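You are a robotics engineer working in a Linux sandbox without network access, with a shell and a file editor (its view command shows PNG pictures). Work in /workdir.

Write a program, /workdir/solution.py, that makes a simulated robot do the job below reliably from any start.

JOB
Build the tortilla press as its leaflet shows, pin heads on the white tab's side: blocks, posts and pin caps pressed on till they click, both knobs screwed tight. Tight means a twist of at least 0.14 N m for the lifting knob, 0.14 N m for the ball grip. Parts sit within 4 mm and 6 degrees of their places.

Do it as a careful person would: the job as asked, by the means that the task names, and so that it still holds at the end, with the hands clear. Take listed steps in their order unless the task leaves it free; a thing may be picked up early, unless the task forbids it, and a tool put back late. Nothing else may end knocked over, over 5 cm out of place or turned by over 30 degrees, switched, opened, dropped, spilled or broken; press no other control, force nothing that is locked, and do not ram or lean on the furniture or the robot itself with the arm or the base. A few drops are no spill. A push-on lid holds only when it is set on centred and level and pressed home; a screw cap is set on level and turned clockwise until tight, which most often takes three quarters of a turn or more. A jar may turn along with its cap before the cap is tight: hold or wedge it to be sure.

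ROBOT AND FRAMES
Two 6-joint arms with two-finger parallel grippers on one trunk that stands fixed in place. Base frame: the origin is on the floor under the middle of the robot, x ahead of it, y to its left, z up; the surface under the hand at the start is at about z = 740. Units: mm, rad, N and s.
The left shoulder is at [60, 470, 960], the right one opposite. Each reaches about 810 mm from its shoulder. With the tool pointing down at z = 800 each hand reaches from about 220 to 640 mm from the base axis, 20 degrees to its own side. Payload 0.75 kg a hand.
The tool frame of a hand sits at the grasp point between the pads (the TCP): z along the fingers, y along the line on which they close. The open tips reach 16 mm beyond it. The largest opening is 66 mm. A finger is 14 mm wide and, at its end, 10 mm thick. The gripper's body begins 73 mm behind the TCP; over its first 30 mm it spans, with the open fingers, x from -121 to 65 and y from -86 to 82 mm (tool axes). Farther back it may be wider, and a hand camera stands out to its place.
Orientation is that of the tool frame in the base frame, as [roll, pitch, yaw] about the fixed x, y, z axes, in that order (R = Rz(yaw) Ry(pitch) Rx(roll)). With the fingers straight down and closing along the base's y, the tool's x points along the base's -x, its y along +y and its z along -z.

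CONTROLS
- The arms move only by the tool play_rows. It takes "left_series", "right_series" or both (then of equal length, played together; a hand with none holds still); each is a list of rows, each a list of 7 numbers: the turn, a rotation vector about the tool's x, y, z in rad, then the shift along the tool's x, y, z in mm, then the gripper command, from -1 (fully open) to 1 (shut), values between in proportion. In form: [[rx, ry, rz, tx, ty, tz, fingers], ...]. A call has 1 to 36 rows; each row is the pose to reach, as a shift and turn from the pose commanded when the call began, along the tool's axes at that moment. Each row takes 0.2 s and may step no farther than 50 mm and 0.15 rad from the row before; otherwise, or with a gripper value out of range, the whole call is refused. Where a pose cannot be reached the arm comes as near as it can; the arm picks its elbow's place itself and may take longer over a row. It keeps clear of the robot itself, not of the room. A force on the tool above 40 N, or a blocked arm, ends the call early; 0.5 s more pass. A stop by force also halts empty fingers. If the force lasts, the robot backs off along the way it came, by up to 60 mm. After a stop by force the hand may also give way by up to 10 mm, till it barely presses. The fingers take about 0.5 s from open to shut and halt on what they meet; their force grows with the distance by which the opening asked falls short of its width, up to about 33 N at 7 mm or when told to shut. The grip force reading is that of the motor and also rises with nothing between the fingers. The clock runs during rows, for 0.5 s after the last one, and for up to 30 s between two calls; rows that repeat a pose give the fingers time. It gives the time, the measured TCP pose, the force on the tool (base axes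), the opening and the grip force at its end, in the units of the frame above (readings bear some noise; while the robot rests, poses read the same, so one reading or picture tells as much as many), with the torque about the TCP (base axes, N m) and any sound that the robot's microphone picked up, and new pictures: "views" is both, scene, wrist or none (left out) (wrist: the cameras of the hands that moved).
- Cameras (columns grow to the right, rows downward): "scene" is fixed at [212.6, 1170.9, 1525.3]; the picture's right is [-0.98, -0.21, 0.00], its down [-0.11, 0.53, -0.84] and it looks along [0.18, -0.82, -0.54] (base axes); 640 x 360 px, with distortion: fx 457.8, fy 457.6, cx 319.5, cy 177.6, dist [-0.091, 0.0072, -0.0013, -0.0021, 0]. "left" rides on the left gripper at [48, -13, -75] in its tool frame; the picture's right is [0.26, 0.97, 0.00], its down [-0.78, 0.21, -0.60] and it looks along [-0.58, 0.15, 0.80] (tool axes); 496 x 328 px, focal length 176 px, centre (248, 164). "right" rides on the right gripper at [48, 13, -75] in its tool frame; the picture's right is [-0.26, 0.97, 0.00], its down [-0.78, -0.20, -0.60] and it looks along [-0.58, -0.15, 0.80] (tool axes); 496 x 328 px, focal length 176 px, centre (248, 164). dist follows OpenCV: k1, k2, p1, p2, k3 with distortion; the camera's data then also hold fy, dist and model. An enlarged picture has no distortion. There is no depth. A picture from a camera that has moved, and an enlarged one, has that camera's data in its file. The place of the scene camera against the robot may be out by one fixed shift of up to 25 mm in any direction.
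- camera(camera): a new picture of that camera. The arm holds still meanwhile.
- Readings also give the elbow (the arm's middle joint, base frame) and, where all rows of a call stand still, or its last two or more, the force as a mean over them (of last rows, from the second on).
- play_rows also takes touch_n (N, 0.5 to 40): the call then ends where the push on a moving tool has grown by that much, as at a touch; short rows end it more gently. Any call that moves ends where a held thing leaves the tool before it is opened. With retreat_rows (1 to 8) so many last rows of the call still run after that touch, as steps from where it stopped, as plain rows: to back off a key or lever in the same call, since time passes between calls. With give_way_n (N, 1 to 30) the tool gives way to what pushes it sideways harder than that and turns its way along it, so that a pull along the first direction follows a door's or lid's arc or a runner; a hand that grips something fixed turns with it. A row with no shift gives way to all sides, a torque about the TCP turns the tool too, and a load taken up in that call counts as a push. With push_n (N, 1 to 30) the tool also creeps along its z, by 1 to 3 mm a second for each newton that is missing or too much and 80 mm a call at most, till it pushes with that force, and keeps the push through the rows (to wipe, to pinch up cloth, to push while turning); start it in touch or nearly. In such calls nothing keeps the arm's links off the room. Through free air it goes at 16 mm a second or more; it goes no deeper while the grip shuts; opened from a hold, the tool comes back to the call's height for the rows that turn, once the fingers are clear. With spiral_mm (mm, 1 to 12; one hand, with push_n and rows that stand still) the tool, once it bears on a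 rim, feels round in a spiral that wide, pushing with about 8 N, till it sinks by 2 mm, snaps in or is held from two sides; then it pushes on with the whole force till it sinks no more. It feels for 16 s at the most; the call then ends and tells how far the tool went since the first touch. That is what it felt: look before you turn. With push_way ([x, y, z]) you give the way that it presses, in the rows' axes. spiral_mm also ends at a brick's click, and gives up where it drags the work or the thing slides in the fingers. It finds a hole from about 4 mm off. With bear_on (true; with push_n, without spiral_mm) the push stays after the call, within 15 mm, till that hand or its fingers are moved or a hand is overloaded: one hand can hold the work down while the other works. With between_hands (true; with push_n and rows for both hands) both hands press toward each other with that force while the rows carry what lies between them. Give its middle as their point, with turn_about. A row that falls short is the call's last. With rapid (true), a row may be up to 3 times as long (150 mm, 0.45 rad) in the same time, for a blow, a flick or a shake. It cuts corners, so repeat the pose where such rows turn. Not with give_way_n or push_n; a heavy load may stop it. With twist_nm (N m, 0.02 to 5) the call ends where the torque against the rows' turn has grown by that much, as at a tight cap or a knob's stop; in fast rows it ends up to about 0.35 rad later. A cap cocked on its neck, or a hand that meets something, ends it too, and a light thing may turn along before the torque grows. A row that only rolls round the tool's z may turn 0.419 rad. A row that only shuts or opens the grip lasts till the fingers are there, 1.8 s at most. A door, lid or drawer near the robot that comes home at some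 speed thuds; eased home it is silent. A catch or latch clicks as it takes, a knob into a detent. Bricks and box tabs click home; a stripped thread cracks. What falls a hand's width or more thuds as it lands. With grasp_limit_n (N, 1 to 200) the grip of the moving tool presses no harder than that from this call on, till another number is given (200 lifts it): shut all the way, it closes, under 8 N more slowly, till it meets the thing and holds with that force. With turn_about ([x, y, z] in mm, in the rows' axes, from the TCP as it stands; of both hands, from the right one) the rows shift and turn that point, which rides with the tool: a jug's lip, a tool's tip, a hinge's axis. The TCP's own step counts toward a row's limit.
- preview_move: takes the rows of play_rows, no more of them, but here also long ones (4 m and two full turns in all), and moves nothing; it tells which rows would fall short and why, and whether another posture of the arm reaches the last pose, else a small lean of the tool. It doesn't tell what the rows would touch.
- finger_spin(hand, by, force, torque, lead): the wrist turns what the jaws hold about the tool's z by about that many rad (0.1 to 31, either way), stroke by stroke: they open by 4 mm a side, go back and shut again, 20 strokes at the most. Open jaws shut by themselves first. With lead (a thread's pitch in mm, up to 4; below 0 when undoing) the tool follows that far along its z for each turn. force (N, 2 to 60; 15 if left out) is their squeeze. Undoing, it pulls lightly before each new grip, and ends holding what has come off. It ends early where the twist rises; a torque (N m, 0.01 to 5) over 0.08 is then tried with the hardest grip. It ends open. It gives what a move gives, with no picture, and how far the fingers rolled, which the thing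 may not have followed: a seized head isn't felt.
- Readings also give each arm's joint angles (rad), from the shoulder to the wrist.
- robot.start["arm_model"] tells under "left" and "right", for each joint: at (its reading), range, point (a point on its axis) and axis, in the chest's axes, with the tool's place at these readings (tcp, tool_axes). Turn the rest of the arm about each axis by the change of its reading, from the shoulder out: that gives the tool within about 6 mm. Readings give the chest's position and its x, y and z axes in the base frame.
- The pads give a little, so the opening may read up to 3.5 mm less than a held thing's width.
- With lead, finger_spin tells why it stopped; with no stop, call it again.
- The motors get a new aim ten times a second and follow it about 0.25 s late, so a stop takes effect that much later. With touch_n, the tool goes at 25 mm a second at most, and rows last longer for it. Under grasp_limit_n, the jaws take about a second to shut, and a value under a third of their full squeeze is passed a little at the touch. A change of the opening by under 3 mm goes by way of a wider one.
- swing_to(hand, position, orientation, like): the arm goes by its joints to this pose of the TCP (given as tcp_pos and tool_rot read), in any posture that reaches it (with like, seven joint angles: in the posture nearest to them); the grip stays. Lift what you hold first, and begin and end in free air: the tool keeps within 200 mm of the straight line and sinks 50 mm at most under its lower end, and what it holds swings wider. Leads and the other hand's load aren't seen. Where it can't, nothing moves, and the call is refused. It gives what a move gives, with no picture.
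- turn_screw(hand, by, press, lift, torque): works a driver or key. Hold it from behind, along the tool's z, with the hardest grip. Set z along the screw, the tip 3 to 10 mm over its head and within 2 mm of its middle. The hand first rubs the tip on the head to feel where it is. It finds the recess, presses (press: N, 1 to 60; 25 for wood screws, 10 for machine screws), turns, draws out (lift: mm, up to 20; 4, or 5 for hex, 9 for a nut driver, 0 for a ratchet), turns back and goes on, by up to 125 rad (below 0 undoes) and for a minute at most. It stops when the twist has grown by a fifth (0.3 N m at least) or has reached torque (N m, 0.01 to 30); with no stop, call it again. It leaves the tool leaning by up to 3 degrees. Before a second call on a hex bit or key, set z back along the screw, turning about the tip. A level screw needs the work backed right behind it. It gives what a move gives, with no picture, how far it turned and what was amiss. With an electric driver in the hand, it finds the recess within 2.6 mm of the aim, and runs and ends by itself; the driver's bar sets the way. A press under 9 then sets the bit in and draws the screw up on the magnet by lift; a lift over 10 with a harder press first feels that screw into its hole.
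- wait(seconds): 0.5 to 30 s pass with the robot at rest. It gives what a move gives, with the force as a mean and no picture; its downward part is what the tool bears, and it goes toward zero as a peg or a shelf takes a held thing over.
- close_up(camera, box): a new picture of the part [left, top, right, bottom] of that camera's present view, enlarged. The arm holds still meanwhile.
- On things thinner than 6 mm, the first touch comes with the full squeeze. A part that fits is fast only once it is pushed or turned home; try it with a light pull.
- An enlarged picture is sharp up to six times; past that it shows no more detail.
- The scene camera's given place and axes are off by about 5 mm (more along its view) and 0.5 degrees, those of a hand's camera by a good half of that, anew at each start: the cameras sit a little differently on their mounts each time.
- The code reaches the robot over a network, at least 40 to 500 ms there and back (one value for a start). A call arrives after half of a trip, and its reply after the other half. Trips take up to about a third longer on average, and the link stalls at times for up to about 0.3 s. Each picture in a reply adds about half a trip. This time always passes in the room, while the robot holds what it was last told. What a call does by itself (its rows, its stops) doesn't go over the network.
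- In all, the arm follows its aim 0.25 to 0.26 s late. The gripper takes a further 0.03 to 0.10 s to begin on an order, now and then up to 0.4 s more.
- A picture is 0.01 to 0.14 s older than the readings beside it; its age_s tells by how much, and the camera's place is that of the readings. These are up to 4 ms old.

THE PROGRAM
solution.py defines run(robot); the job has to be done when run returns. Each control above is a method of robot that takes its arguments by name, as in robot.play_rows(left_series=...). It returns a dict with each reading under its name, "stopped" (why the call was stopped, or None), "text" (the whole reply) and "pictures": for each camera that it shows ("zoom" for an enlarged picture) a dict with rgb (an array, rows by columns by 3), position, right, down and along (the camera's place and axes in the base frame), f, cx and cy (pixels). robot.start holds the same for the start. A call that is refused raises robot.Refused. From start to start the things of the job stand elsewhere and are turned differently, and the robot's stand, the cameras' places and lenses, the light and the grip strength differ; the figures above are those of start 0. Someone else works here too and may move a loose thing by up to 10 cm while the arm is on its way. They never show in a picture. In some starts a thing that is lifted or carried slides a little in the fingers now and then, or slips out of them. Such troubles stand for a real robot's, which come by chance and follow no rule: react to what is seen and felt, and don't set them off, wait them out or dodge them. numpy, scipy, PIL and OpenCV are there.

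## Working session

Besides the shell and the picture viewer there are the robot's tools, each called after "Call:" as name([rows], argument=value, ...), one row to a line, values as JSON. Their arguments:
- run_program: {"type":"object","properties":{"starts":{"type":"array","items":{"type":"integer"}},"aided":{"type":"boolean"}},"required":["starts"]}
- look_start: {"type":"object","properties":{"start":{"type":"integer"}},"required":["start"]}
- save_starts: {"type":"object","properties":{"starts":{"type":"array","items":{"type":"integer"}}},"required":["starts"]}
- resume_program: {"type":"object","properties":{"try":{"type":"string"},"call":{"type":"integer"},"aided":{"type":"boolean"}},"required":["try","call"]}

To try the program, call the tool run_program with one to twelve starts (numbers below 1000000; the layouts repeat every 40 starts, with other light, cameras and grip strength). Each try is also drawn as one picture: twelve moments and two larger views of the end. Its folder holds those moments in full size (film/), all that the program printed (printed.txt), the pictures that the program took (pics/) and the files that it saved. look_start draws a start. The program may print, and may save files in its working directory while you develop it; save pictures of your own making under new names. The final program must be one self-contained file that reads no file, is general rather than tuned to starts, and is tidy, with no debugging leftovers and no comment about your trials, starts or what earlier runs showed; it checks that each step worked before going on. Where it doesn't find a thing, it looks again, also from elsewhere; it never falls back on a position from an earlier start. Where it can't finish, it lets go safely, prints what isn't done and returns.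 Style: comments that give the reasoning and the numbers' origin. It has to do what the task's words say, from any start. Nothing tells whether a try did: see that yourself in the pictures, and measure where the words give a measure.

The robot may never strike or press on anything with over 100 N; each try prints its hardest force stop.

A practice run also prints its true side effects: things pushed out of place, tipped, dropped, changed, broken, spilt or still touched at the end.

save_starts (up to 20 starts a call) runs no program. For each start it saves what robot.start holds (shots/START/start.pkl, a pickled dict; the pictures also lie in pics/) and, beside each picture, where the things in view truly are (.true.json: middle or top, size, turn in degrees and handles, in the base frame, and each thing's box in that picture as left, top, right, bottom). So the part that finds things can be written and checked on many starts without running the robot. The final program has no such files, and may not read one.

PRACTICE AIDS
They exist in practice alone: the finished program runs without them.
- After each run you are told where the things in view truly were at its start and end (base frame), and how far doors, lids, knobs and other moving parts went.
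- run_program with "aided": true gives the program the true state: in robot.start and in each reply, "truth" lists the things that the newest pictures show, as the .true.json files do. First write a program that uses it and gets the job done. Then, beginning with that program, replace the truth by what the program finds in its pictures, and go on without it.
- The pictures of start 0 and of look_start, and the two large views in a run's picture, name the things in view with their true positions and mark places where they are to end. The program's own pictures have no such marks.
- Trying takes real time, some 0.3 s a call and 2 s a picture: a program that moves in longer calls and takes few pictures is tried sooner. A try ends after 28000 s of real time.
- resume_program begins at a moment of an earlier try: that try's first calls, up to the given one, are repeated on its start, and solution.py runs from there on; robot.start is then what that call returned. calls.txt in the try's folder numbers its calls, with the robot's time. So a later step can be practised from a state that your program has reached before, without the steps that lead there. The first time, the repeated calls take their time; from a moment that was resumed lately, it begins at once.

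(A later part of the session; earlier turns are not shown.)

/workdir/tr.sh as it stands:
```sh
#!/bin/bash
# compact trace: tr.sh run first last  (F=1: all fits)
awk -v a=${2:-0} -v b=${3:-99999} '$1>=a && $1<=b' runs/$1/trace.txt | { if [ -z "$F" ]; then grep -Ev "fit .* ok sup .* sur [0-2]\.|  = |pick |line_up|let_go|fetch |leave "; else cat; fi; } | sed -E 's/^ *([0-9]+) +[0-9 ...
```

Call:
run_program(starts=[57,60,61,62,63,64,67,68,69,84,88,96])

```text
start 57: the program ran to its end; ended at 1620 s after 1033 calls; force stops 0; side effects: none; picture: runs/041_start57/film.png
truly, at the start (base frame, mm): press base middle [372.0, 121.0, 756.0], turned -91.0 degrees; pressing disc middle [590.0, 350.0, 751.0], turned -10.0 degrees; top plate middle [360.0, 391.0, 759.0], turned -80.0 degrees; press lever middle [577.0, 121.0, 756.0], turned -86.0 degrees; long pin middle [544.0, -56.0, 758.0], turned 75.0 degrees; short pin middle [525.0, -86.0, 758.0], turned 75.0 degrees; hinge block middle [338.0, -70.0, 753.0], turned 26.0 degrees; hinge block middle [508.0, 19.0, 753.0], turned 114.0 degrees; lever post middle [406.0, -83.0, 773.0], turned 33.0 degrees; lever post middle [377.0, -151.0, 773.0], turned 171.0 degrees; pin cap middle [523.0, -120.0, 757.0], turned 75.0 degrees; pin cap middle [514.0, -153.0, 757.0], turned 75.0 degrees; lifting knob middle [542.0, -217.0, 750.0], turned 82.0 degrees; ball grip middle [321.0, -204.0, 759.0], turned 152.0 degrees; pin rest middle [527.0, -104.0, 748.0], turned -105.0 degrees; tortilla press leaflet middle [765.0, 26.0, 873.0], turned -90.0 degrees
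truly, at the end (base frame, mm): press base middle [427.0, 176.0, 756.0], turned -31.0 degrees; pressing disc middle [420.0, 163.0, 770.0], turned -32.0 degrees; top plate middle [413.0, 183.0, 783.0], turned -32.0 degrees; press lever middle [418.0, 180.0, 818.0], turned -31.0 degrees; long pin middle [347.0, 222.0, 772.0], turned 149.0 degrees; hinge block middle [332.0, 198.0, 775.0], turned -31.0 degrees; hinge block middle [363.0, 250.0, 775.0], turned -31.0 degrees; lever post middle [515.0, 145.0, 795.0], turned 150.0 degrees; lever post middle [495.0, 112.0, 795.0], turned -31.0 degrees; pin cap middle [523.0, 158.0, 811.0], turned 149.0 degrees; pin cap middle [372.0, 263.0, 772.0], turned 149.0 degrees; lifting knob middle [433.0, 109.0, 792.0], turned -60.0 degrees; ball grip middle [334.0, 230.0, 842.0], turned -161.0 degrees; sieve disc middle [350.0, 585.0, 751.0], turned 90.0 degrees; mill paddle middle [485.0, 580.0, 786.0], turned 120.0 degrees; thumb nut middle [505.0, 670.0, 749.0], turned 90.0 degrees
The tortilla press is built.
calls 1033 clock 1619.7 real 1634 cpu 166

start 60: the program ran to its end; ended at 1452 s after 965 calls; force stops 0; side effects: none; picture: runs/041_start60/film.png
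truly, at the start (base frame, mm): press base middle [373.0, 111.0, 756.0], turned -81.0 degrees; pressing disc middle [531.0, 389.0, 751.0], turned 171.0 degrees; top plate middle [369.0, 340.0, 759.0], turned -90.0 degrees; press lever middle [546.0, 167.0, 756.0], turned -79.0 degrees; long pin middle [544.0, -64.0, 758.0], turned 89.0 degrees; short pin middle [532.0, -98.0, 758.0], turned 89.0 degrees; hinge block middle [327.0, -135.0, 753.0], turned 40.0 degrees; hinge block middle [417.0, -201.0, 753.0], turned -65.0 degrees; lever post middle [619.0, 50.0, 773.0], turned 18.0 degrees; lever post middle [499.0, -226.0, 773.0], turned -115.0 degrees; pin cap middle [539.0, -131.0, 757.0], turned 89.0 degrees; pin cap middle [538.0, -165.0, 757.0], turned 89.0 degrees; lifting knob middle [352.0, -79.0, 750.0], turned 160.0 degrees; ball grip middle [534.0, 6.0, 759.0], turned -24.0 degrees; pin rest middle [539.0, -114.0, 748.0], turned -91.0 degrees
truly, at the end (base frame, mm): press base middle [402.0, 109.0, 756.0], turned -51.0 degrees; pressing disc middle [391.0, 99.0, 770.0], turned -51.0 degrees; top plate middle [393.0, 122.0, 783.0], turned -51.0 degrees; press lever middle [395.0, 119.0, 818.0], turned -52.0 degrees; long pin middle [343.0, 180.0, 772.0], turned 130.0 degrees; short pin middle [458.0, 37.0, 811.0], turned 129.0 degrees; hinge block middle [367.0, 200.0, 775.0], turned -51.0 degrees; hinge block middle [321.0, 162.0, 775.0], turned -50.0 degrees; lever post middle [474.0, 50.0, 795.0], turned 129.0 degrees; lever post middle [445.0, 26.0, 795.0], turned -51.0 degrees; pin cap middle [486.0, 60.0, 811.0], turned 129.0 degrees; pin cap middle [379.0, 211.0, 772.0], turned 130.0 degrees; lifting knob middle [388.0, 46.0, 792.0], turned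 33.0 degrees; ball grip middle [335.0, 195.0, 842.0], turned -41.0 degrees; sieve disc middle [350.0, 585.0, 751.0], turned 90.0 degrees; mill paddle middle [485.0, 580.0, 786.0], turned 120.0 degrees
The tortilla press is built.
calls 965 clock 1452.2 real 1338 cpu 109

start 61: the program ran to its end; ended at 1608 s after 1032 calls; force stops 1, the hardest at 44 N; side effects: none; picture: runs/041_start61/film.png
truly, at the start (base frame, mm): press base middle [386.0, 165.0, 756.0], turned -95.0 degrees; pressing disc middle [518.0, 416.0, 751.0], turned -85.0 degrees; top plate middle [320.0, 404.0, 759.0], turned -96.0 degrees; press lever middle [515.0, 143.0, 756.0], turned -90.0 degrees; long pin middle [479.0, -9.0, 758.0], turned 90.0 degrees; short pin middle [468.0, -43.0, 758.0], turned 90.0 degrees; hinge block middle [372.0, -134.0, 753.0], turned -77.0 degrees; hinge block middle [285.0, -125.0, 753.0], turned 92.0 degrees; lever post middle [358.0, -16.0, 773.0], turned 168.0 degrees; lever post middle [576.0, 53.0, 773.0], turned 119.0 degrees; pin cap middle [475.0, -77.0, 757.0], turned 90.0 degrees; pin cap middle [475.0, -111.0, 757.0], turned 90.0 degrees; lifting knob middle [335.0, -67.0, 750.0], turned -145.0 degrees; ball grip middle [283.0, -46.0, 759.0], turned -115.0 degrees; pin rest middle [475.0, -60.0, 748.0], turned -90.0 degrees; tortilla press leaflet middle [714.0, 87.0, 873.0], turned -92.0 degrees
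truly, at the end (base frame, mm): press base middle [319.0, 198.0, 756.0], turned -76.0 degrees; pressing disc middle [305.0, 193.0, 770.0], turned -76.0 degrees; top plate middle [319.0, 213.0, 783.0], turned -73.0 degrees; press lever middle [320.0, 210.0, 818.0], turned -79.0 degrees; long pin middle [295.0, 286.0, 772.0], turned 104.0 degrees; short pin middle [339.0, 109.0, 812.0], turned 103.0 degrees; hinge block middle [325.0, 294.0, 775.0], turned 106.0 degrees; hinge block middle [267.0, 279.0, 775.0], turned 105.0 degrees; lever post middle [360.0, 113.0, 795.0], turned -76.0 degrees; lever post middle [323.0, 104.0, 796.0], turned 103.0 degrees; pin cap middle [475.0, -79.0, 757.0], turned 90.0 degrees; pin cap middle [476.0, -113.0, 757.0], turned 90.0 degrees; lifting knob middle [286.0, 145.0, 792.0], turned 50.0 degrees; ball grip middle [259.0, -58.0, 759.0], turned 112.0 degrees; mill paddle middle [435.0, 630.0, 786.0], turned 120.0 degrees; sieve disc middle [300.0, 635.0, 751.0], turned 90.0 degrees
press cap 1 on: the press has slipped from between the hands
press cap 1 on: the press has slipped from between the hands
press cap 1 on: the base is not where it was
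press cap 1 on: something is in the hand's way
press cap 1 on: something is in the hand's way
press cap 1 on: the arm was stopped: stopped in row 8 (left hand): the force on the tool passed its limit at 44 N (the readings are from after the stop); the commanded pose is now the measured one
press cap 1 on: something is in the hand's way
press cap 1 on: something is in the hand's way
Not done: press cap 1 on; press cap 2 on; screw the ball grip tight; make sure of the blocks and posts; set plate and lever straight
calls 1032 clock 1607.8 real 1487 cpu 183

start 62: the program ran to its end; ended at 1720 s after 928 calls; force stops 0; side effects: none; picture: runs/041_start62/film.png
truly, at the start (base frame, mm): press base middle [383.0, 124.0, 756.0], turned -94.0 degrees; pressing disc middle [570.0, 376.0, 751.0], turned -179.0 degrees; top plate middle [363.0, 359.0, 759.0], turned -99.0 degrees; press lever middle [506.0, 112.0, 756.0], turned -87.0 degrees; long pin middle [547.0, -46.0, 758.0], turned 91.0 degrees; short pin middle [536.0, -80.0, 758.0], turned 91.0 degrees; hinge block middle [292.0, -66.0, 753.0], turned -71.0 degrees; hinge block middle [318.0, -140.0, 753.0], turned -6.0 degrees; lever post middle [450.0, -109.0, 773.0], turned 70.0 degrees; lever post middle [395.0, -31.0, 773.0], turned -158.0 degrees; pin cap middle [544.0, -113.0, 757.0], turned 91.0 degrees; pin cap middle [544.0, -147.0, 757.0], turned 91.0 degrees; lifting knob middle [321.0, -198.0, 750.0], turned 80.0 degrees; ball grip middle [403.0, -189.0, 759.0], turned -5.0 degrees; pin rest middle [544.0, -96.0, 748.0], turned -89.0 degrees; tortilla press leaflet middle [751.0, 34.0, 873.0], turned -91.0 degrees
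truly, at the end (base frame, mm): press base middle [410.0, 102.0, 756.0], turned -44.0 degrees; pressing disc middle [400.0, 91.0, 770.0], turned -44.0 degrees; top plate middle [400.0, 113.0, 783.0], turned -45.0 degrees; press lever middle [402.0, 108.0, 818.0], turned -44.0 degrees; long pin middle [343.0, 165.0, 772.0], turned 135.0 degrees; short pin middle [475.0, 37.0, 811.0], turned 135.0 degrees; hinge block middle [365.0, 188.0, 775.0], turned 135.0 degrees; hinge block middle [323.0, 145.0, 775.0], turned -44.0 degrees; lever post middle [462.0, 24.0, 795.0], turned 135.0 degrees; lever post middle [489.0, 51.0, 795.0], turned -44.0 degrees; pin cap middle [501.0, 63.0, 811.0], turned 135.0 degrees; pin cap middle [376.0, 199.0, 772.0], turned 135.0 degrees; lifting knob middle [403.0, 36.0, 792.0], turned -29.0 degrees; ball grip middle [332.0, 176.0, 842.0], turned -19.0 degrees; sieve disc middle [350.0, 585.0, 751.0], turned 90.0 degrees; mill paddle middle [485.0, 580.0, 786.0], turned 120.0 degrees
press cap 2 on: the cap is not where it was
The tortilla press is built.
calls 928 clock 1719.5 real 1460 cpu 114

start 63: the program ran to its end; ended at 1697 s after 1039 calls; force stops 0; side effects: none; picture: runs/041_start63/film.png
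truly, at the start (base frame, mm): press base middle [353.0, 121.0, 756.0], turned -88.0 degrees; pressing disc middle [547.0, 323.0, 751.0], turned -91.0 degrees; top plate middle [372.0, 383.0, 759.0], turned -85.0 degrees; press lever middle [550.0, 118.0, 756.0], turned -90.0 degrees; long pin middle [504.0, -36.0, 758.0], turned 95.0 degrees; short pin middle [496.0, -71.0, 758.0], turned 95.0 degrees; hinge block middle [478.0, 28.0, 753.0], turned -81.0 degrees; hinge block middle [416.0, -111.0, 753.0], turned -83.0 degrees; lever post middle [603.0, -35.0, 773.0], turned 168.0 degrees; lever post middle [518.0, -199.0, 773.0], turned 109.0 degrees; pin cap middle [506.0, -104.0, 757.0], turned 95.0 degrees; pin cap middle [509.0, -138.0, 757.0], turned 95.0 degrees; lifting knob middle [306.0, -197.0, 750.0], turned -57.0 degrees; ball grip middle [337.0, -72.0, 759.0], turned 152.0 degrees; pin rest middle [504.0, -87.0, 748.0], turned -85.0 degrees
truly, at the end (base frame, mm): press base middle [409.0, 137.0, 756.0], turned -38.0 degrees; pressing disc middle [400.0, 124.0, 770.0], turned -38.0 degrees; top plate middle [396.0, 145.0, 783.0], turned -38.0 degrees; press lever middle [400.0, 143.0, 818.0], turned -37.0 degrees; long pin middle [335.0, 192.0, 772.0], turned 142.0 degrees; short pin middle [480.0, 79.0, 811.0], turned 142.0 degrees; hinge block middle [355.0, 217.0, 775.0], turned 142.0 degrees; hinge block middle [318.0, 170.0, 775.0], turned 142.0 degrees; lever post middle [493.0, 95.0, 795.0], turned 142.0 degrees; lever post middle [470.0, 65.0, 795.0], turned 141.0 degrees; pin cap middle [503.0, 108.0, 811.0], turned 142.0 degrees; pin cap middle [364.0, 230.0, 772.0], turned 142.0 degrees; lifting knob middle [408.0, 70.0, 792.0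], turned 6.0 degrees; ball grip middle [322.0, 202.0, 842.0], turned 167.0 degrees; sieve disc middle [350.0, 585.0, 751.0], turned 90.0 degrees; mill paddle middle [485.0, 580.0, 786.0], turned 120.0 degrees
The tortilla press is built.
calls 1039 clock 1696.6 real 1571 cpu 118

start 64: the program ran to its end; ended at 1582 s after 994 calls; force stops 0; side effects: none; picture: runs/041_start64/film.png
truly, at the start (base frame, mm): press base middle [395.0, 51.0, 756.0], turned -93.0 degrees; pressing disc middle [570.0, 272.0, 751.0], turned 171.0 degrees; top plate middle [391.0, 329.0, 759.0], turned -99.0 degrees; press lever middle [560.0, 33.0, 756.0], turned -63.0 degrees; long pin middle [529.0, -109.0, 758.0], turned 90.0 degrees; short pin middle [518.0, -143.0, 758.0], turned 90.0 degrees; hinge block middle [298.0, -161.0, 753.0], turned -18.0 degrees; hinge block middle [306.0, -227.0, 753.0], turned -99.0 degrees; lever post middle [399.0, -132.0, 773.0], turned -112.0 degrees; lever post middle [540.0, -262.0, 773.0], turned 21.0 degrees; pin cap middle [525.0, -177.0, 757.0], turned 90.0 degrees; pin cap middle [525.0, -211.0, 757.0], turned 90.0 degrees; lifting knob middle [636.0, -174.0, 750.0], turned 95.0 degrees; ball grip middle [412.0, -200.0, 759.0], turned -41.0 degrees; pin rest middle [525.0, -160.0, 748.0], turned -90.0 degrees
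truly, at the end (base frame, mm): press base middle [395.0, 52.0, 756.0], turned -93.0 degrees; pressing disc middle [380.0, 51.0, 770.0], turned -94.0 degrees; top plate middle [397.0, 67.0, 783.0], turned -93.0 degrees; press lever middle [396.0, 64.0, 818.0], turned -94.0 degrees; long pin middle [398.0, 144.0, 772.0], turned 87.0 degrees; short pin middle [389.0, -39.0, 811.0], turned 87.0 degrees; hinge block middle [430.0, 142.0, 775.0], turned 87.0 degrees; hinge block middle [370.0, 145.0, 775.0], turned 87.0 degrees; lever post middle [409.0, -41.0, 795.0], turned 87.0 degrees; lever post middle [371.0, -39.0, 795.0], turned -93.0 degrees; pin cap middle [425.0, -41.0, 811.0], turned 87.0 degrees; pin cap middle [446.0, 141.0, 772.0], turned 87.0 degrees; lifting knob middle [342.0, 14.0, 792.0], turned 56.0 degrees; ball grip middle [402.0, 161.0, 842.0], turned -98.0 degrees; sieve disc middle [350.0, 535.0, 751.0], turned 90.0 degrees; mill paddle middle [485.0, 530.0, 786.0], turned 120.0 degrees
lay the lever between the posts: the lever has slid in the fingers
lay the lever between the posts: there is no room to put the lever down
screw the ball grip tight: the ball is stiff but not down
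The tortilla press is built.
calls 994 clock 1581.5 real 1377 cpu 94

start 67: the program ran to its end; ended at 1649 s after 1021 calls; force stops 0; side effects: none; picture: runs/041_start67/film.png
truly, at the start (base frame, mm): press base middle [422.0, 169.0, 756.0], turned -96.0 degrees; pressing disc middle [549.0, 390.0, 751.0], turned -90.0 degrees; top plate middle [376.0, 398.0, 759.0], turned -86.0 degrees; press lever middle [580.0, 177.0, 756.0], turned -105.0 degrees; long pin middle [527.0, 0.0, 758.0], turned 102.0 degrees; short pin middle [524.0, -36.0, 758.0], turned 102.0 degrees; hinge block middle [377.0, -9.0, 753.0], turned -71.0 degrees; hinge block middle [376.0, -69.0, 753.0], turned 152.0 degrees; lever post middle [314.0, -42.0, 773.0], turned -77.0 degrees; lever post middle [403.0, -136.0, 773.0], turned -143.0 degrees; pin cap middle [538.0, -67.0, 757.0], turned 102.0 degrees; pin cap middle [545.0, -100.0, 757.0], turned 102.0 degrees; lifting knob middle [460.0, -168.0, 750.0], turned 170.0 degrees; ball grip middle [297.0, 18.0, 759.0], turned -87.0 degrees; pin rest middle [534.0, -50.0, 748.0], turned -78.0 degrees; tortilla press leaflet middle [758.0, 171.0, 873.0], turned -94.0 degrees
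truly, at the end (base frame, mm): press base middle [392.0, 97.0, 756.0], turned -53.0 degrees; pressing disc middle [381.0, 87.0, 770.0], turned -54.0 degrees; top plate middle [383.0, 109.0, 783.0], turned -53.0 degrees; press lever middle [386.0, 106.0, 818.0], turned -54.0 degrees; long pin middle [336.0, 170.0, 772.0], turned 127.0 degrees; short pin middle [446.0, 23.0, 811.0], turned 127.0 degrees; hinge block middle [361.0, 188.0, 775.0], turned 127.0 degrees; hinge block middle [313.0, 152.0, 775.0], turned -54.0 degrees; lever post middle [463.0, 34.0, 795.0], turned -53.0 degrees; lever post middle [432.0, 12.0, 795.0], turned 127.0 degrees; pin cap middle [475.0, 45.0, 811.0], turned 127.0 degrees; pin cap middle [374.0, 198.0, 772.0], turned 127.0 degrees; lifting knob middle [375.0, 33.0, 792.0], turned 176.0 degrees; ball grip middle [329.0, 184.0, 842.0], turned 176.0 degrees; sieve disc middle [350.0, 635.0, 751.0], turned 90.0 degrees; mill paddle middle [485.0, 630.0, 786.0], turned 120.0 degrees
push the long pin in: the press has slipped from between the hands
push the long pin in: the press has slipped from between the hands
push the long pin in: the base is not where it was
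The tortilla press is built.
calls 1021 clock 1649.4 real 1576 cpu 221

start 68: the program ran to its end; ended at 1404 s after 942 calls; force stops 0; side effects: none; picture: runs/041_start68/film.png
truly, at the start (base frame, mm): press base middle [378.0, 273.0, 756.0], turned -88.0 degrees; pressing disc middle [549.0, 490.0, 751.0], turned -90.0 degrees; top plate middle [373.0, 545.0, 759.0], turned -88.0 degrees; press lever middle [591.0, 287.0, 756.0], turned 90.0 degrees; long pin middle [529.0, 91.0, 758.0], turned 90.0 degrees; short pin middle [518.0, 57.0, 758.0], turned 90.0 degrees; hinge block middle [415.0, 95.0, 753.0], turned 92.0 degrees; hinge block middle [587.0, 139.0, 753.0], turned 8.0 degrees; lever post middle [357.0, 97.0, 773.0], turned 96.0 degrees; lever post middle [534.0, 290.0, 773.0], turned 75.0 degrees; pin cap middle [525.0, 23.0, 757.0], turned 90.0 degrees; pin cap middle [525.0, -11.0, 757.0], turned 90.0 degrees; lifting knob middle [382.0, 32.0, 750.0], turned 109.0 degrees; ball grip middle [368.0, -58.0, 759.0], turned 166.0 degrees; pin rest middle [525.0, 40.0, 748.0], turned -90.0 degrees; sieve disc middle [350.0, 735.0, 751.0], turned 90.0 degrees
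truly, at the end (base frame, mm): press base middle [370.0, 100.0, 756.0], turned -70.0 degrees; pressing disc middle [355.0, 95.0, 770.0], turned -70.0 degrees; top plate middle [365.0, 115.0, 783.0], turned -70.0 degrees; press lever middle [367.0, 111.0, 818.0], turned -71.0 degrees; long pin middle [337.0, 187.0, 772.0], turned 110.0 degrees; short pin middle [399.0, 13.0, 811.0], turned 110.0 degrees; hinge block middle [367.0, 197.0, 775.0], turned 110.0 degrees; hinge block middle [310.0, 177.0, 775.0], turned -70.0 degrees; lever post middle [383.0, 7.0, 795.0], turned 110.0 degrees; lever post middle [419.0, 20.0, 795.0], turned -70.0 degrees; pin cap middle [434.0, 25.0, 811.0], turned 110.0 degrees; pin cap middle [382.0, 203.0, 772.0], turned 110.0 degrees; lifting knob middle [335.0, 45.0, 792.0], turned 160.0 degrees; ball grip middle [335.0, 203.0, 842.0], turned 88.0 degrees; sieve disc middle [350.0, 735.0, 751.0], turned 90.0 degrees; mill paddle middle [485.0, 730.0, 786.0], turned 120.0 degrees
lay the plate on: the plate is not where it was
press cap 2 on: the base is not where it was
press cap 2 on: the rest is not where it was
The tortilla press is built.
calls 942 clock 1403.8 real 1318 cpu 124

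start 69: the program ran to its end; ended at 1576 s after 958 calls; force stops 0; side effects: none; picture: runs/041_start69/film.png
truly, at the start (base frame, mm): press base middle [425.0, 221.0, 756.0], turned -82.0 degrees; pressing disc middle [529.0, 442.0, 751.0], turned -89.0 degrees; top plate middle [353.0, 478.0, 759.0], turned -86.0 degrees; press lever middle [585.0, 209.0, 756.0], turned -77.0 degrees; long pin middle [547.0, 34.0, 758.0], turned 106.0 degrees; short pin middle [546.0, -1.0, 758.0], turned 107.0 degrees; hinge block middle [296.0, -68.0, 753.0], turned 95.0 degrees; hinge block middle [415.0, 29.0, 753.0], turned 117.0 degrees; lever post middle [300.0, -13.0, 773.0], turned -177.0 degrees; lever post middle [302.0, 50.0, 773.0], turned 101.0 degrees; pin cap middle [563.0, -31.0, 757.0], turned 106.0 degrees; pin cap middle [572.0, -64.0, 757.0], turned 106.0 degrees; lifting knob middle [355.0, -90.0, 750.0], turned 129.0 degrees; ball grip middle [356.0, 38.0, 759.0], turned 116.0 degrees; tortilla press leaflet middle [751.0, 203.0, 873.0], turned -90.0 degrees; pin rest middle [558.0, -15.0, 748.0], turned -74.0 degrees
truly, at the end (base frame, mm): press base middle [393.0, 121.0, 756.0], turned -50.0 degrees; pressing disc middle [382.0, 111.0, 770.0], turned -50.0 degrees; top plate middle [382.0, 132.0, 783.0], turned -50.0 degrees; press lever middle [385.0, 130.0, 818.0], turned -50.0 degrees; long pin middle [332.0, 189.0, 772.0], turned 131.0 degrees; short pin middle [450.0, 50.0, 811.0], turned 130.0 degrees; hinge block middle [310.0, 171.0, 775.0], turned -50.0 degrees; hinge block middle [356.0, 210.0, 775.0], turned 130.0 degrees; lever post middle [438.0, 38.0, 795.0], turned -49.0 degrees; lever post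 middle [467.0, 63.0, 795.0], turned 130.0 degrees; pin cap middle [478.0, 73.0, 811.0], turned 130.0 degrees; pin cap middle [368.0, 221.0, 772.0], turned 131.0 degrees; lifting knob middle [379.0, 55.0, 792.0], turned -75.0 degrees; ball grip middle [323.0, 204.0, 842.0], turned 72.0 degrees; sieve disc middle [350.0, 685.0, 751.0], turned 90.0 degrees; mill paddle middle [485.0, 680.0, 786.0], turned 120.0 degrees
The tortilla press is built.
calls 958 clock 1576.2 real 1465 cpu 133

start 84: the program ran to its end; ended at 1844 s after 1208 calls; force stops 0; side effects: none; picture: runs/041_start84/film.png
truly, at the start (base frame, mm): press base middle [428.0, 129.0, 756.0], turned 94.0 degrees; pressing disc middle [561.0, 402.0, 751.0], turned 178.0 degrees; top plate middle [363.0, 374.0, 759.0], turned -80.0 degrees; press lever middle [573.0, 167.0, 756.0], turned -89.0 degrees; long pin middle [502.0, -52.0, 758.0], turned 84.0 degrees; short pin middle [487.0, -85.0, 758.0], turned 84.0 degrees; hinge block middle [371.0, -109.0, 753.0], turned -17.0 degrees; hinge block middle [300.0, -55.0, 753.0], turned -57.0 degrees; lever post middle [619.0, -29.0, 773.0], turned -113.0 degrees; lever post middle [601.0, -198.0, 773.0], turned 90.0 degrees; pin cap middle [490.0, -119.0, 757.0], turned 84.0 degrees; pin cap middle [486.0, -153.0, 757.0], turned 84.0 degrees; lifting knob middle [292.0, 2.0, 750.0], turned 50.0 degrees; ball grip middle [361.0, -193.0, 759.0], turned 118.0 degrees; pin rest middle [492.0, -102.0, 748.0], turned -96.0 degrees
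truly, at the end (base frame, mm): press base middle [350.0, 57.0, 756.0], turned 97.0 degrees; pressing disc middle [367.0, 59.0, 770.0], turned 96.0 degrees; top plate middle [351.0, 42.0, 783.0], turned 97.0 degrees; press lever middle [350.0, 47.0, 818.0], turned 96.0 degrees; long pin middle [361.0, -33.0, 772.0], turned -83.0 degrees; short pin middle [340.0, 148.0, 811.0], turned -84.0 degrees; hinge block middle [390.0, -31.0, 775.0], turned 97.0 degrees; hinge block middle [331.0, -38.0, 775.0], turned -83.0 degrees; lever post middle [320.0, 146.0, 795.0], turned -84.0 degrees; lever post middle [358.0, 150.0, 795.0], turned -83.0 degrees; pin cap middle [314.0, -39.0, 772.0], turned -83.0 degrees; pin cap middle [304.0, 144.0, 811.0], turned -84.0 degrees; lifting knob middle [396.0, 104.0, 792.0], turned 96.0 degrees; ball grip middle [360.0, -50.0, 842.0], turned -137.0 degrees; sieve disc middle [350.0, 585.0, 751.0], turned 90.0 degrees; mill paddle middle [485.0, 580.0, 786.0], turned 120.0 degrees
lay the lever between the posts: the lever has slid in the fingers
lay the lever between the posts: the lever has slid in the fingers
press cap 1 on: the base is not where it was
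make sure of the blocks and posts: something is in the hand's way
The tortilla press is built.
calls 1208 clock 1843.6 real 1709 cpu 179

start 88: the program ran to its end; ended at 2682 s after 1324 calls; force stops 0; side effects: none; picture: runs/041_start88/film.png
truly, at the start (base frame, mm): press base middle [357.0, 122.0, 756.0], turned 90.0 degrees; pressing disc middle [536.0, 365.0, 751.0], turned 7.0 degrees; top plate middle [355.0, 385.0, 759.0], turned -84.0 degrees; press lever middle [571.0, 105.0, 756.0], turned -96.0 degrees; long pin middle [549.0, -49.0, 758.0], turned 96.0 degrees; short pin middle [542.0, -84.0, 758.0], turned 96.0 degrees; hinge block middle [319.0, -148.0, 753.0], turned 45.0 degrees; hinge block middle [427.0, -186.0, 753.0], turned -180.0 degrees; lever post middle [482.0, 51.0, 773.0], turned -104.0 degrees; lever post middle [434.0, -97.0, 773.0], turned -90.0 degrees; pin cap middle [552.0, -116.0, 757.0], turned 96.0 degrees; pin cap middle [556.0, -150.0, 757.0], turned 96.0 degrees; lifting knob middle [380.0, -80.0, 750.0], turned 34.0 degrees; ball grip middle [649.0, -183.0, 759.0], turned 100.0 degrees; pin rest middle [551.0, -99.0, 748.0], turned -84.0 degrees
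truly, at the end (base frame, mm): press base middle [363.0, 83.0, 756.0], turned 100.0 degrees; pressing disc middle [381.0, 86.0, 770.0], turned 99.0 degrees; top plate middle [366.0, 69.0, 783.0], turned 100.0 degrees; press lever middle [365.0, 75.0, 818.0], turned 100.0 degrees; long pin middle [380.0, -6.0, 772.0], turned -80.0 degrees; short pin middle [348.0, 175.0, 811.0], turned -80.0 degrees; hinge block middle [350.0, -13.0, 775.0], turned 100.0 degrees; hinge block middle [409.0, -2.0, 775.0], turned 100.0 degrees; lever post middle [328.0, 170.0, 795.0], turned -78.0 degrees; lever post middle [366.0, 177.0, 795.0], turned -79.0 degrees; pin cap middle [333.0, -15.0, 772.0], turned -80.0 degrees; pin cap middle [312.0, 168.0, 811.0], turned -80.0 degrees; lifting knob middle [407.0, 133.0, 792.0], turned 23.0 degrees; ball grip middle [382.0, -21.0, 842.0], turned 87.0 degrees; sieve disc middle [350.0, 585.0, 751.0], turned 90.0 degrees; mill paddle middle [485.0, 580.0, 786.0], turned 120.0 degrees
push the long pin in: the long pin has popped a block or post loose on its way in
push the long pin in: the long pin has popped a block or post loose on its way in
push the long pin in: the long pin has popped a block or post loose on its way in
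push the long pin in: the press has slipped from between the hands
press cap 1 on: the base is not where it was
The tortilla press is built.
calls 1324 clock 2681.8 real 2433 cpu 419

start 96: the program ran to its end; ended at 1621 s after 990 calls; force stops 0; side effects: none; picture: runs/041_start96/film.png
truly, at the start (base frame, mm): press base middle [395.0, 215.0, 756.0], turned -90.0 degrees; pressing disc middle [555.0, 430.0, 751.0], turned -83.0 degrees; top plate middle [369.0, 482.0, 759.0], turned -96.0 degrees; press lever middle [567.0, 207.0, 756.0], turned -69.0 degrees; long pin middle [533.0, 31.0, 758.0], turned 108.0 degrees; short pin middle [533.0, -4.0, 758.0], turned 108.0 degrees; hinge block middle [303.0, 4.0, 753.0], turned 49.0 degrees; hinge block middle [428.0, 21.0, 753.0], turned 16.0 degrees; lever post middle [286.0, 303.0, 773.0], turned -86.0 degrees; lever post middle [422.0, -64.0, 773.0], turned -90.0 degrees; pin cap middle [550.0, -34.0, 757.0], turned 108.0 degrees; pin cap middle [561.0, -66.0, 757.0], turned 108.0 degrees; lifting knob middle [291.0, -100.0, 750.0], turned -74.0 degrees; ball grip middle [355.0, -73.0, 759.0], turned 141.0 degrees; pin rest middle [545.0, -18.0, 748.0], turned -72.0 degrees; tortilla press leaflet middle [767.0, 180.0, 873.0], turned -89.0 degrees
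truly, at the end (base frame, mm): press base middle [370.0, 77.0, 756.0], turned -79.0 degrees; pressing disc middle [355.0, 75.0, 770.0], turned -79.0 degrees; top plate middle [367.0, 93.0, 783.0], turned -79.0 degrees; press lever middle [368.0, 88.0, 818.0], turned -80.0 degrees; long pin middle [352.0, 167.0, 772.0], turned 101.0 degrees; short pin middle [385.0, -13.0, 811.0], turned 100.0 degrees; hinge block middle [324.0, 162.0, 775.0], turned 101.0 degrees; hinge block middle [383.0, 173.0, 775.0], turned -79.0 degrees; lever post middle [406.0, -10.0, 795.0], turned 101.0 degrees; lever post middle [368.0, -17.0, 795.0], turned 100.0 degrees; pin cap middle [421.0, -7.0, 811.0], turned 100.0 degrees; pin cap middle [399.0, 176.0, 772.0], turned 101.0 degrees; lifting knob middle [327.0, 28.0, 792.0], turned -102.0 degrees; ball grip middle [351.0, 184.0, 842.0], turned -179.0 degrees; sieve disc middle [350.0, 685.0, 751.0], turned 90.0 degrees; mill paddle middle [485.0, 680.0, 786.0], turned 120.0 degrees
The tortilla press is built.
calls 990 clock 1620.6 real 1482 cpu 120
```

```bash
cd /workdir; grep -n 'TROUBLE\|heard: pop\|, pop\|SLIDE\|####' runs/041_start61/trace.txt | cut -c1-330
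```

```text
1:   0    0.0 #### step survey
86:  87   84.0 #### step upright 0
135: 128  159.8 #### step upright 1
163: 150  193.5 #### step upright 2
191: 176  236.5 #### step upright 3
219: 199  273.1 #### step disc
247: 224  316.4 #### step plate
283: 256  365.4 #### step pin plate
388: 329  470.1 #### step knob knob plate
548: 464  734.8 #### step lever
584: 498  783.2 #### step pin lever
675: 556  864.7 #### step cap
845: 572  922.2  SLIDE to [356.8 139.9] -35.8 via [371.8 149.9] [('left', array([-127.,   58.,   22.]), array([ 0.,  0., -1.]), np.float64(0.0)), ('right', array([130., -47.,  23.]), array([-0.41,  0.23, -0.88]), np.float64(1.0))]
862: 585  954.5    > play_rows {} heard: pop
873: 593  974.5 #### TROUBLE Trouble('the press has slipped from between the hands') slide:422 < slide_press:458 < cap:472
1011: 662 1074.2 #### step cap
1164: 662 1074.2  SLIDE to [328.4 219.9] -73.0 via [343.4 179.9] [('left', array([-127.,   58.,   22.]), array([ 0.,  0., -1.]), np.float64(0.0)), ('right', array([128., -45.,  23.]), array([-0.47,  0.  , -0.88]), np.float64(0.3))]
1180: 674 1126.0    > play_rows {} heard: pop
1190: 681 1143.1 #### TROUBLE Trouble('the press has slipped from between the hands') slide:422 < slide_press:458 < cap:472
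1573: 926 1481.9     > play_rows {} heard: pop | stops so far: 1, the hardest at 44 N | stopped in row 8 (left hand): the force on the tool passed its limit at 44 N (the readings are from after the stop); the commanded pose is now the measured one
```

View /workdir/runs/041_start61/film.png

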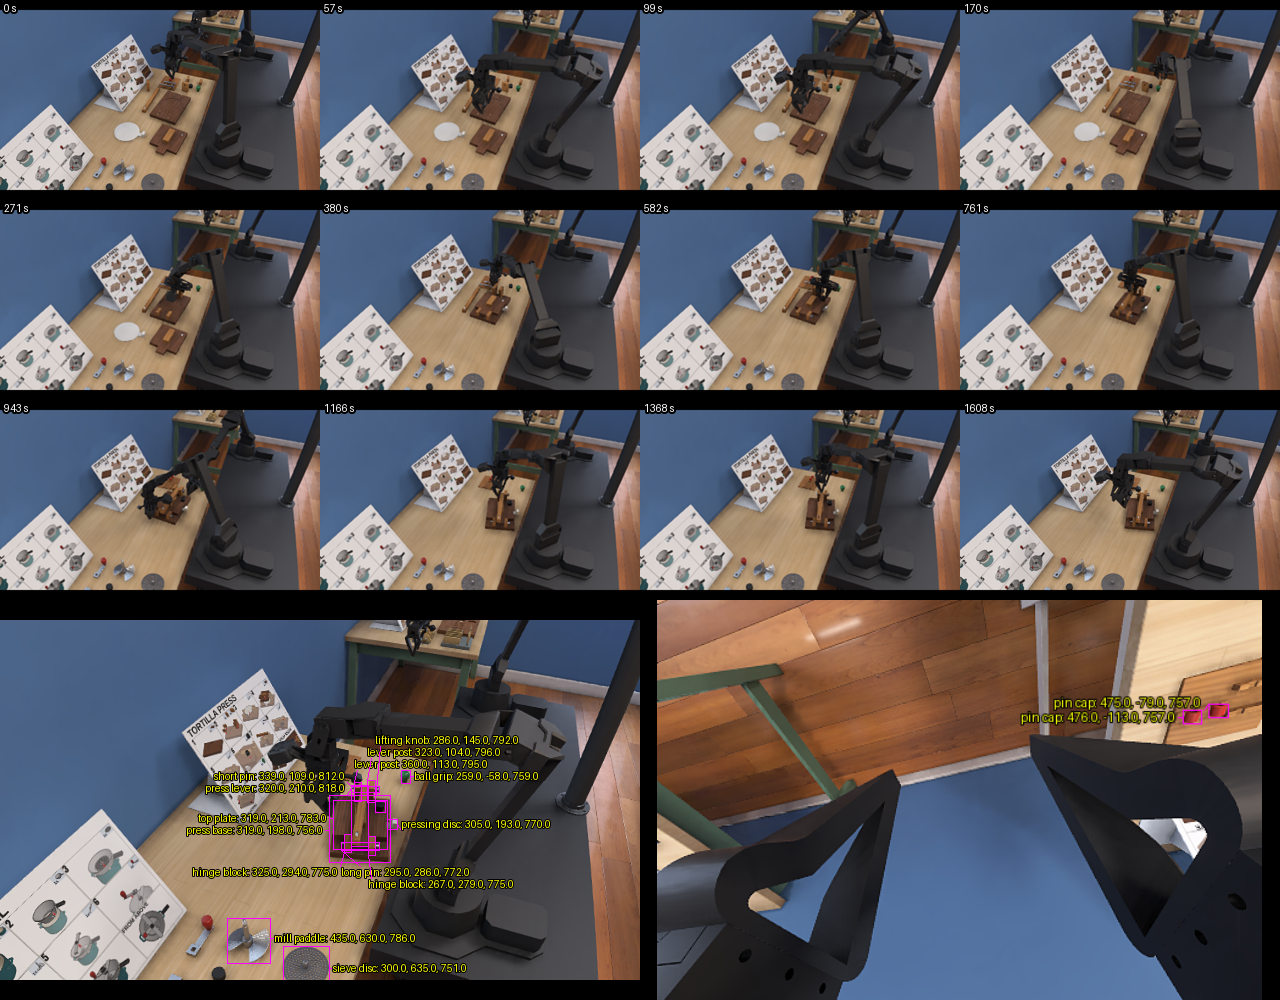

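```bash
cd /workdir && W=250 ./tr.sh 041_start61 572 600 | grep -v "^[0-9]* plan \|hold\b" | head -70; echo; W=250 ./tr.sh 041_start61 662 760 | grep -v "^[0-9]* plan " | head -120
```

```text
572 SLIDE to [356.8 139.9] -35.8 via [371.8 149.9] [('left',array([-127.,58.,22]),array([0.,0.,-1]),np.float64(0.0)),('right',array([130.,-47.,23]),array([-0.41,0.23,-0.88]),np.float64(1.0))]
572 reach Hold base8 [1 0 0] alone=True
572 travel left [458.7 292.2 794.3]
575 close_in left [458.7 291.8 764.3] None 0.5/1.2/0.2 [-0.2 -1.2 0.5] F [-7.7 2.4 1.4]
577 close_in left [458.7 290.7 764.3] None 0.6/1.1/0.2 [-0 -1.1 -0.6] F [-7.4 3.4 1.9]
577 reach Hold base8 [-1 -0 -0] alone=False
577 travel right [325.2 23.3 795.3]
580 close_in right [325.3 23.3 765.4] None 1.8/1.5/0.1 [0.6 1.4 1.7] F [-2.8 -9.4 3.1]
582 close_in right [325.5 24.4 765.4] None 0.2/-0.0/0.0 [0.1 -0 -0.1] F [-3 -8 3]
583 both [('left',array([-0.3,11.5,2.7]),array([456.6,279.3,764])),('right',array([-9.8,-19.1,-0.1]),array([328.5,36.4,767.3]))]
584 both [('left',array([14.4,5.6,-4.8]),array([431.4,287.2,762.8])),('right',array([-6.7,-15.6,-2.1]),array([353.7,25 ,768.5]))]
585 > play_rows {} heard: pop
585 both [('left',array([12.9,5.4,-5.5]),array([403 ,289 ,763.1])),('right',array([-8.5,-18.1,-0.6]),array([361.3,20.4,768.7]))]
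586 both [('left',array([10.9,8 ,-8.2]),array([376.9,289.1,764.7])),('right',array([-10.9,-20.4,3.2]),array([374 ,19.1,768.7]))]
587 both [('left',array([8.8,9.3,-6.4]),array([349.3,282.6,765.3])),('right',array([-10.2,-19.2,2.4]),array([393.3,19.2,767.2]))]
588 both [('left',array([6 ,9 ,-7.2]),array([318.3,267 ,765.8])),('right',array([-9 ,-19.3,2.4]),array([414.7,22 ,766.2]))]
589 both [('left',array([5.9,-4.1,-4.7]),array([310.1,275.6,765.3])),('right',array([10.4,12.2,-6.2]),array([424.4,13.4,766.6]))]
590 glide left [305.3 280.7 795.3] left [-1.2 0.8 0.1] F [4.6 -3.7 -6.4] 
591 glide left [306.5 279.8 855.1] left [-0.7 1.1 0.1] F [-0.2 0.4 -5.7] 
592 glide right [429.3 8.1 797.8] left [1.3 1.9 3] F [2.5 4.4 -5.7] 
593 glide right [428 6.2 854.8] left [-0.9 0.8 2.1] F [0.9 1.9 -5.4] 
593 !! Trouble('the press has slipped from between the hands') 
593 #### TROUBLE Trouble('the press has slipped from between the hands') slide:422 < slide_press:458 < cap:472
593 recover 
593 withdraw left
594 glide left [308.1 278.8 916.2] left [-0.3 0.7 -0.2] F [0.8 -0.2 -5.7] 
594 withdraw right
595 glide right [428.9 5.6 914.2] left [-2.2 2.5 1.4] F [1.5 1.3 -4.8] 
595 search fallen=True
595 review 
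595 overlook [361.99 141.48 787.93] 240 (left right)
595 travel right [330 -440 1010]
596 travel left [357.3 155.9 949.3]
598 fit base ok sup 0.67 sur 3.5 det 0.10 n 143 d [-2.5 -3.7 -0.7] [-0.1 0.1 -7]
600 gap_at_head left long pin19

662 reviewed plate hole [1.7 -1.2] tail [1.7 0.3] lever hole [-0.3 -0.7] tail [-0.3 -0.3] base [358.4 139.9] -53.0
662 #### step cap
662 straighten plate 3.50
662 straighten lever 4.50
662 slide_press (Capping Capping Placing)
662 slide base8 (Capping Capping Placing)
662 SLIDE to [328.4 219.9] -73.0 via [343.4 179.9] [('left',array([-127.,58.,22]),array([0.,0.,-1]),np.float64(0.0)),('right',array([128.,-45.,23]),array([-0.47,0 ,-0.88]),np.float64(0.3))]
662 reach Hold base8 [1 0 0] alone=True
662 travel left [321.1 285.9 794.3]
665 close_in left [321.4 285.7 764.3] None 0.6/0.2/0.4 [-0.2 -0.4 -0.4] F [-5.2 3.4 1]
667 close_in left [322 284.8 764.3] None 0.9/0.8/0.2 [-0.3 -1.2 0.1] F [-4.3 3.7 3.2]
667 reach Hold base8 [-1 -0 -0] alone=False
667 travel right [410.8 -4.8 795.5]
670 close_in right [407.4 1.6 765.5] None 0.9/1.4/0.5 [-0.1 1.7 0] F [-9.8 -11.5 2.9]
672 close_in right [406.7 2.5 765.5] None 0.5/0.1/0.2 [0.1 0.2 -0.4] F [-6.7 -7.4 2.9]
673 both [('left',array([-8.6,15.5,-3.2]),array([333.2,272.6,764.7])),('right',array([-1.4,-14.2,0.6]),array([405.4,13.5,766.6]))]
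674 > play_rows {} heard: pop
674 both [('left',array([5.3,1.8,-9.5]),array([339.2,287 ,766.7])),('right',array([18.1,6 ,-7]),array([391.7,30.7,774.9]))]
675 both [('left',array([5.9,-0.9,-5.5]),array([342.6,306.4,766.4])),('right',array([15.9,3.9,-3.3]),array([372.4,48.2,774.8]))]
676 both [('left',array([6.1,-0.8,-4.2]),array([343.9,328.9,765.3])),('right',array([12 ,1.9,-2.4]),array([343.9,71.9,775]))]
677 both [('left',array([6.9,-3.4,-4.4]),array([339.4,340 ,765.5])),('right',array([8.5,13.5,-5.7]),array([348.6,63.1,775.7]))]
678 glide left [336.8 346.4 795.5] left [0.4 1.1 -0.7] F [5.8 -3.7 -4.9] 
679 glide left [336.3 345.4 856.1] left [-0.4 0 -1] F [-1.3 0.1 -6.5] 
680 glide right [354.3 49.8 806.8] left [-1.1 -2.4 -1.2] F [7.9 12.1 -5.3] 
681 glide right [355.4 52.3 868] left [-1.7 -0.5 -0.4] F [0.8 1.1 -5.3] 
681 !! Trouble('the press has slipped from between the hands') 
681 #### TROUBLE Trouble('the press has slipped from between the hands') slide:422 < slide_press:458 < cap:472
681 recover 
681 withdraw left
682 glide left [337.4 344.9 918.3] left [-0.3 -1 -1.5] F [1.5 -0.3 -5.4] 
682 withdraw right
683 glide right [357.4 52.9 929.9] left [-2.6 -0.1 -1.1] F [-0.3 0.8 -5.1] 
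683 search fallen=True
683 review 
683 overlook [336.33 201.7 787.91] 240 (left right)
683 travel right [330 -440 1010]
684 travel left [331.9 216.2 949.4]
686 fit base FAIL sup 0.26 sur 2.9 det 0.19 n 128 d [11.2 -0.4 -2.6] [-0 -0.2 0.6]
687 fit base FAIL sup 0.27 sur 2.3 det 0.23 n 120 d [11.4 -0.9 -2.6] [0 0 0.7]
688 fit base FAIL sup 0.30 sur 1.9 det 0.27 n 105 d [11.2 -0.6 -3] [-0 0 0.6]
688 !! Trouble('the base is not where it was') 
688 !! Trouble('the base is not where it was') 
688 recover 
688 withdraw left
688 withdraw right
688 look_again base8
688 overlook [336.33 201.7 757.91] 266.71 (left right) 0
688 travel left [325.8 216.2 945.4]
690 fit base FAIL sup 0.26 sur 1.3 det 0.24 n 113 d [11.6 -5.2 0.1] [0.2 0.5 -0.3]
690 lose base8
690 search fallen=True
690 overlook (336.33 201.70 740.00) 260 (left right) 0
690 travel left [327.4 216.2 921]
695 fit base best 0/2 sup 0.89 sur 0.7 det 0.03 n 57 d [-1.3 -2.5 -0] [-0.1 0 1.3]
695 overlook (336.33 201.70 740.00) 260 (left right) 90
695 travel left [321.9 192.7 921]
700 fit base best 0/1 sup 0.79 sur 1.3 det 0.00 n 109 d [-3.3 -3.5 0.2] [-0 0.2 -2.5]
700 overlook (300.00 -57.00 740.00) 330 (left right) 0
700 travel left [330 440 1010]
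701 travel right [275 -68.8 984.2]
705 overlook (520.00 -57.00 740.00) 330 (left right) 0
705 travel right [413 -68.8 961]
709 overlook (520.00 163.00 740.00) 330 (left right) 0
709 travel right [330 -440 1010]
710 travel left [495.3 177.5 989.2]
714 overlook (520.00 433.00 740.00) 330 (left right) 0
714 travel left [495.3 447.5 989.2]
718 overlook (300.00 433.00 740.00) 330 (left right) 0
718 travel left [275.3 447.5 989.2]
722 overlook (335.00 163.00 740.00) 330 (left right) 0
722 travel left [310.3 177.5 989.2]
727 fit base best 0/2 sup 0.87 sur 0.6 det 0.00 n 179 d [-1.1 -1.8 0] [-0 0 1.3]
727 overlook (320.15 193.83 740.00) 260 (left right) 50
727 travel left [303.3 196.3 921]
732 fit base best 0/1 sup 0.84 sur 1.1 det 0.15 n 122 d [1.4 -4.1 0.3] [-0 0 -2.5]
732 overlook (320.15 193.83 740.00) 260 (left right) 140
732 travel left [323.6 177.1 921]
737 fit base best 1/2 sup 0.61 sur 0.8 det 0.31 n 133 d [-0.7 -1.3 0.5] [0.2 0 2.3]
737 overlook (322.50 -12.00 740.00) 330 (left right) 50
737 travel left [330 440 1010]
738 travel right [315.5 -38.7 984.2]
742 overlook (542.50 -12.00 740.00) 330 (left right) 50
742 travel right [482.7 -101.6 961]
746 overlook (542.50 208.00 740.00) 330 (left right) 50
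746 travel right [330 -440 1010]
747 travel left [487.9 165.5 981.1]
752 fit base best 0/1 sup 0.64 sur 1.5 det 0.00 n 176 d [-1.3 -6 0.2] [-0.1 -0 -2.5]
752 overlook (542.50 478.00 740.00) 330 (left right) 50
752 travel left [515.5 468.4 989.2]
756 overlook (322.50 478.00 740.00) 330 (left right) 50
756 travel left [295.5 468.4 989.2]
760 overlook (357.50 208.00 740.00) 330 (left right) 50
760 travel left [330.5 198.4 989.2]
```

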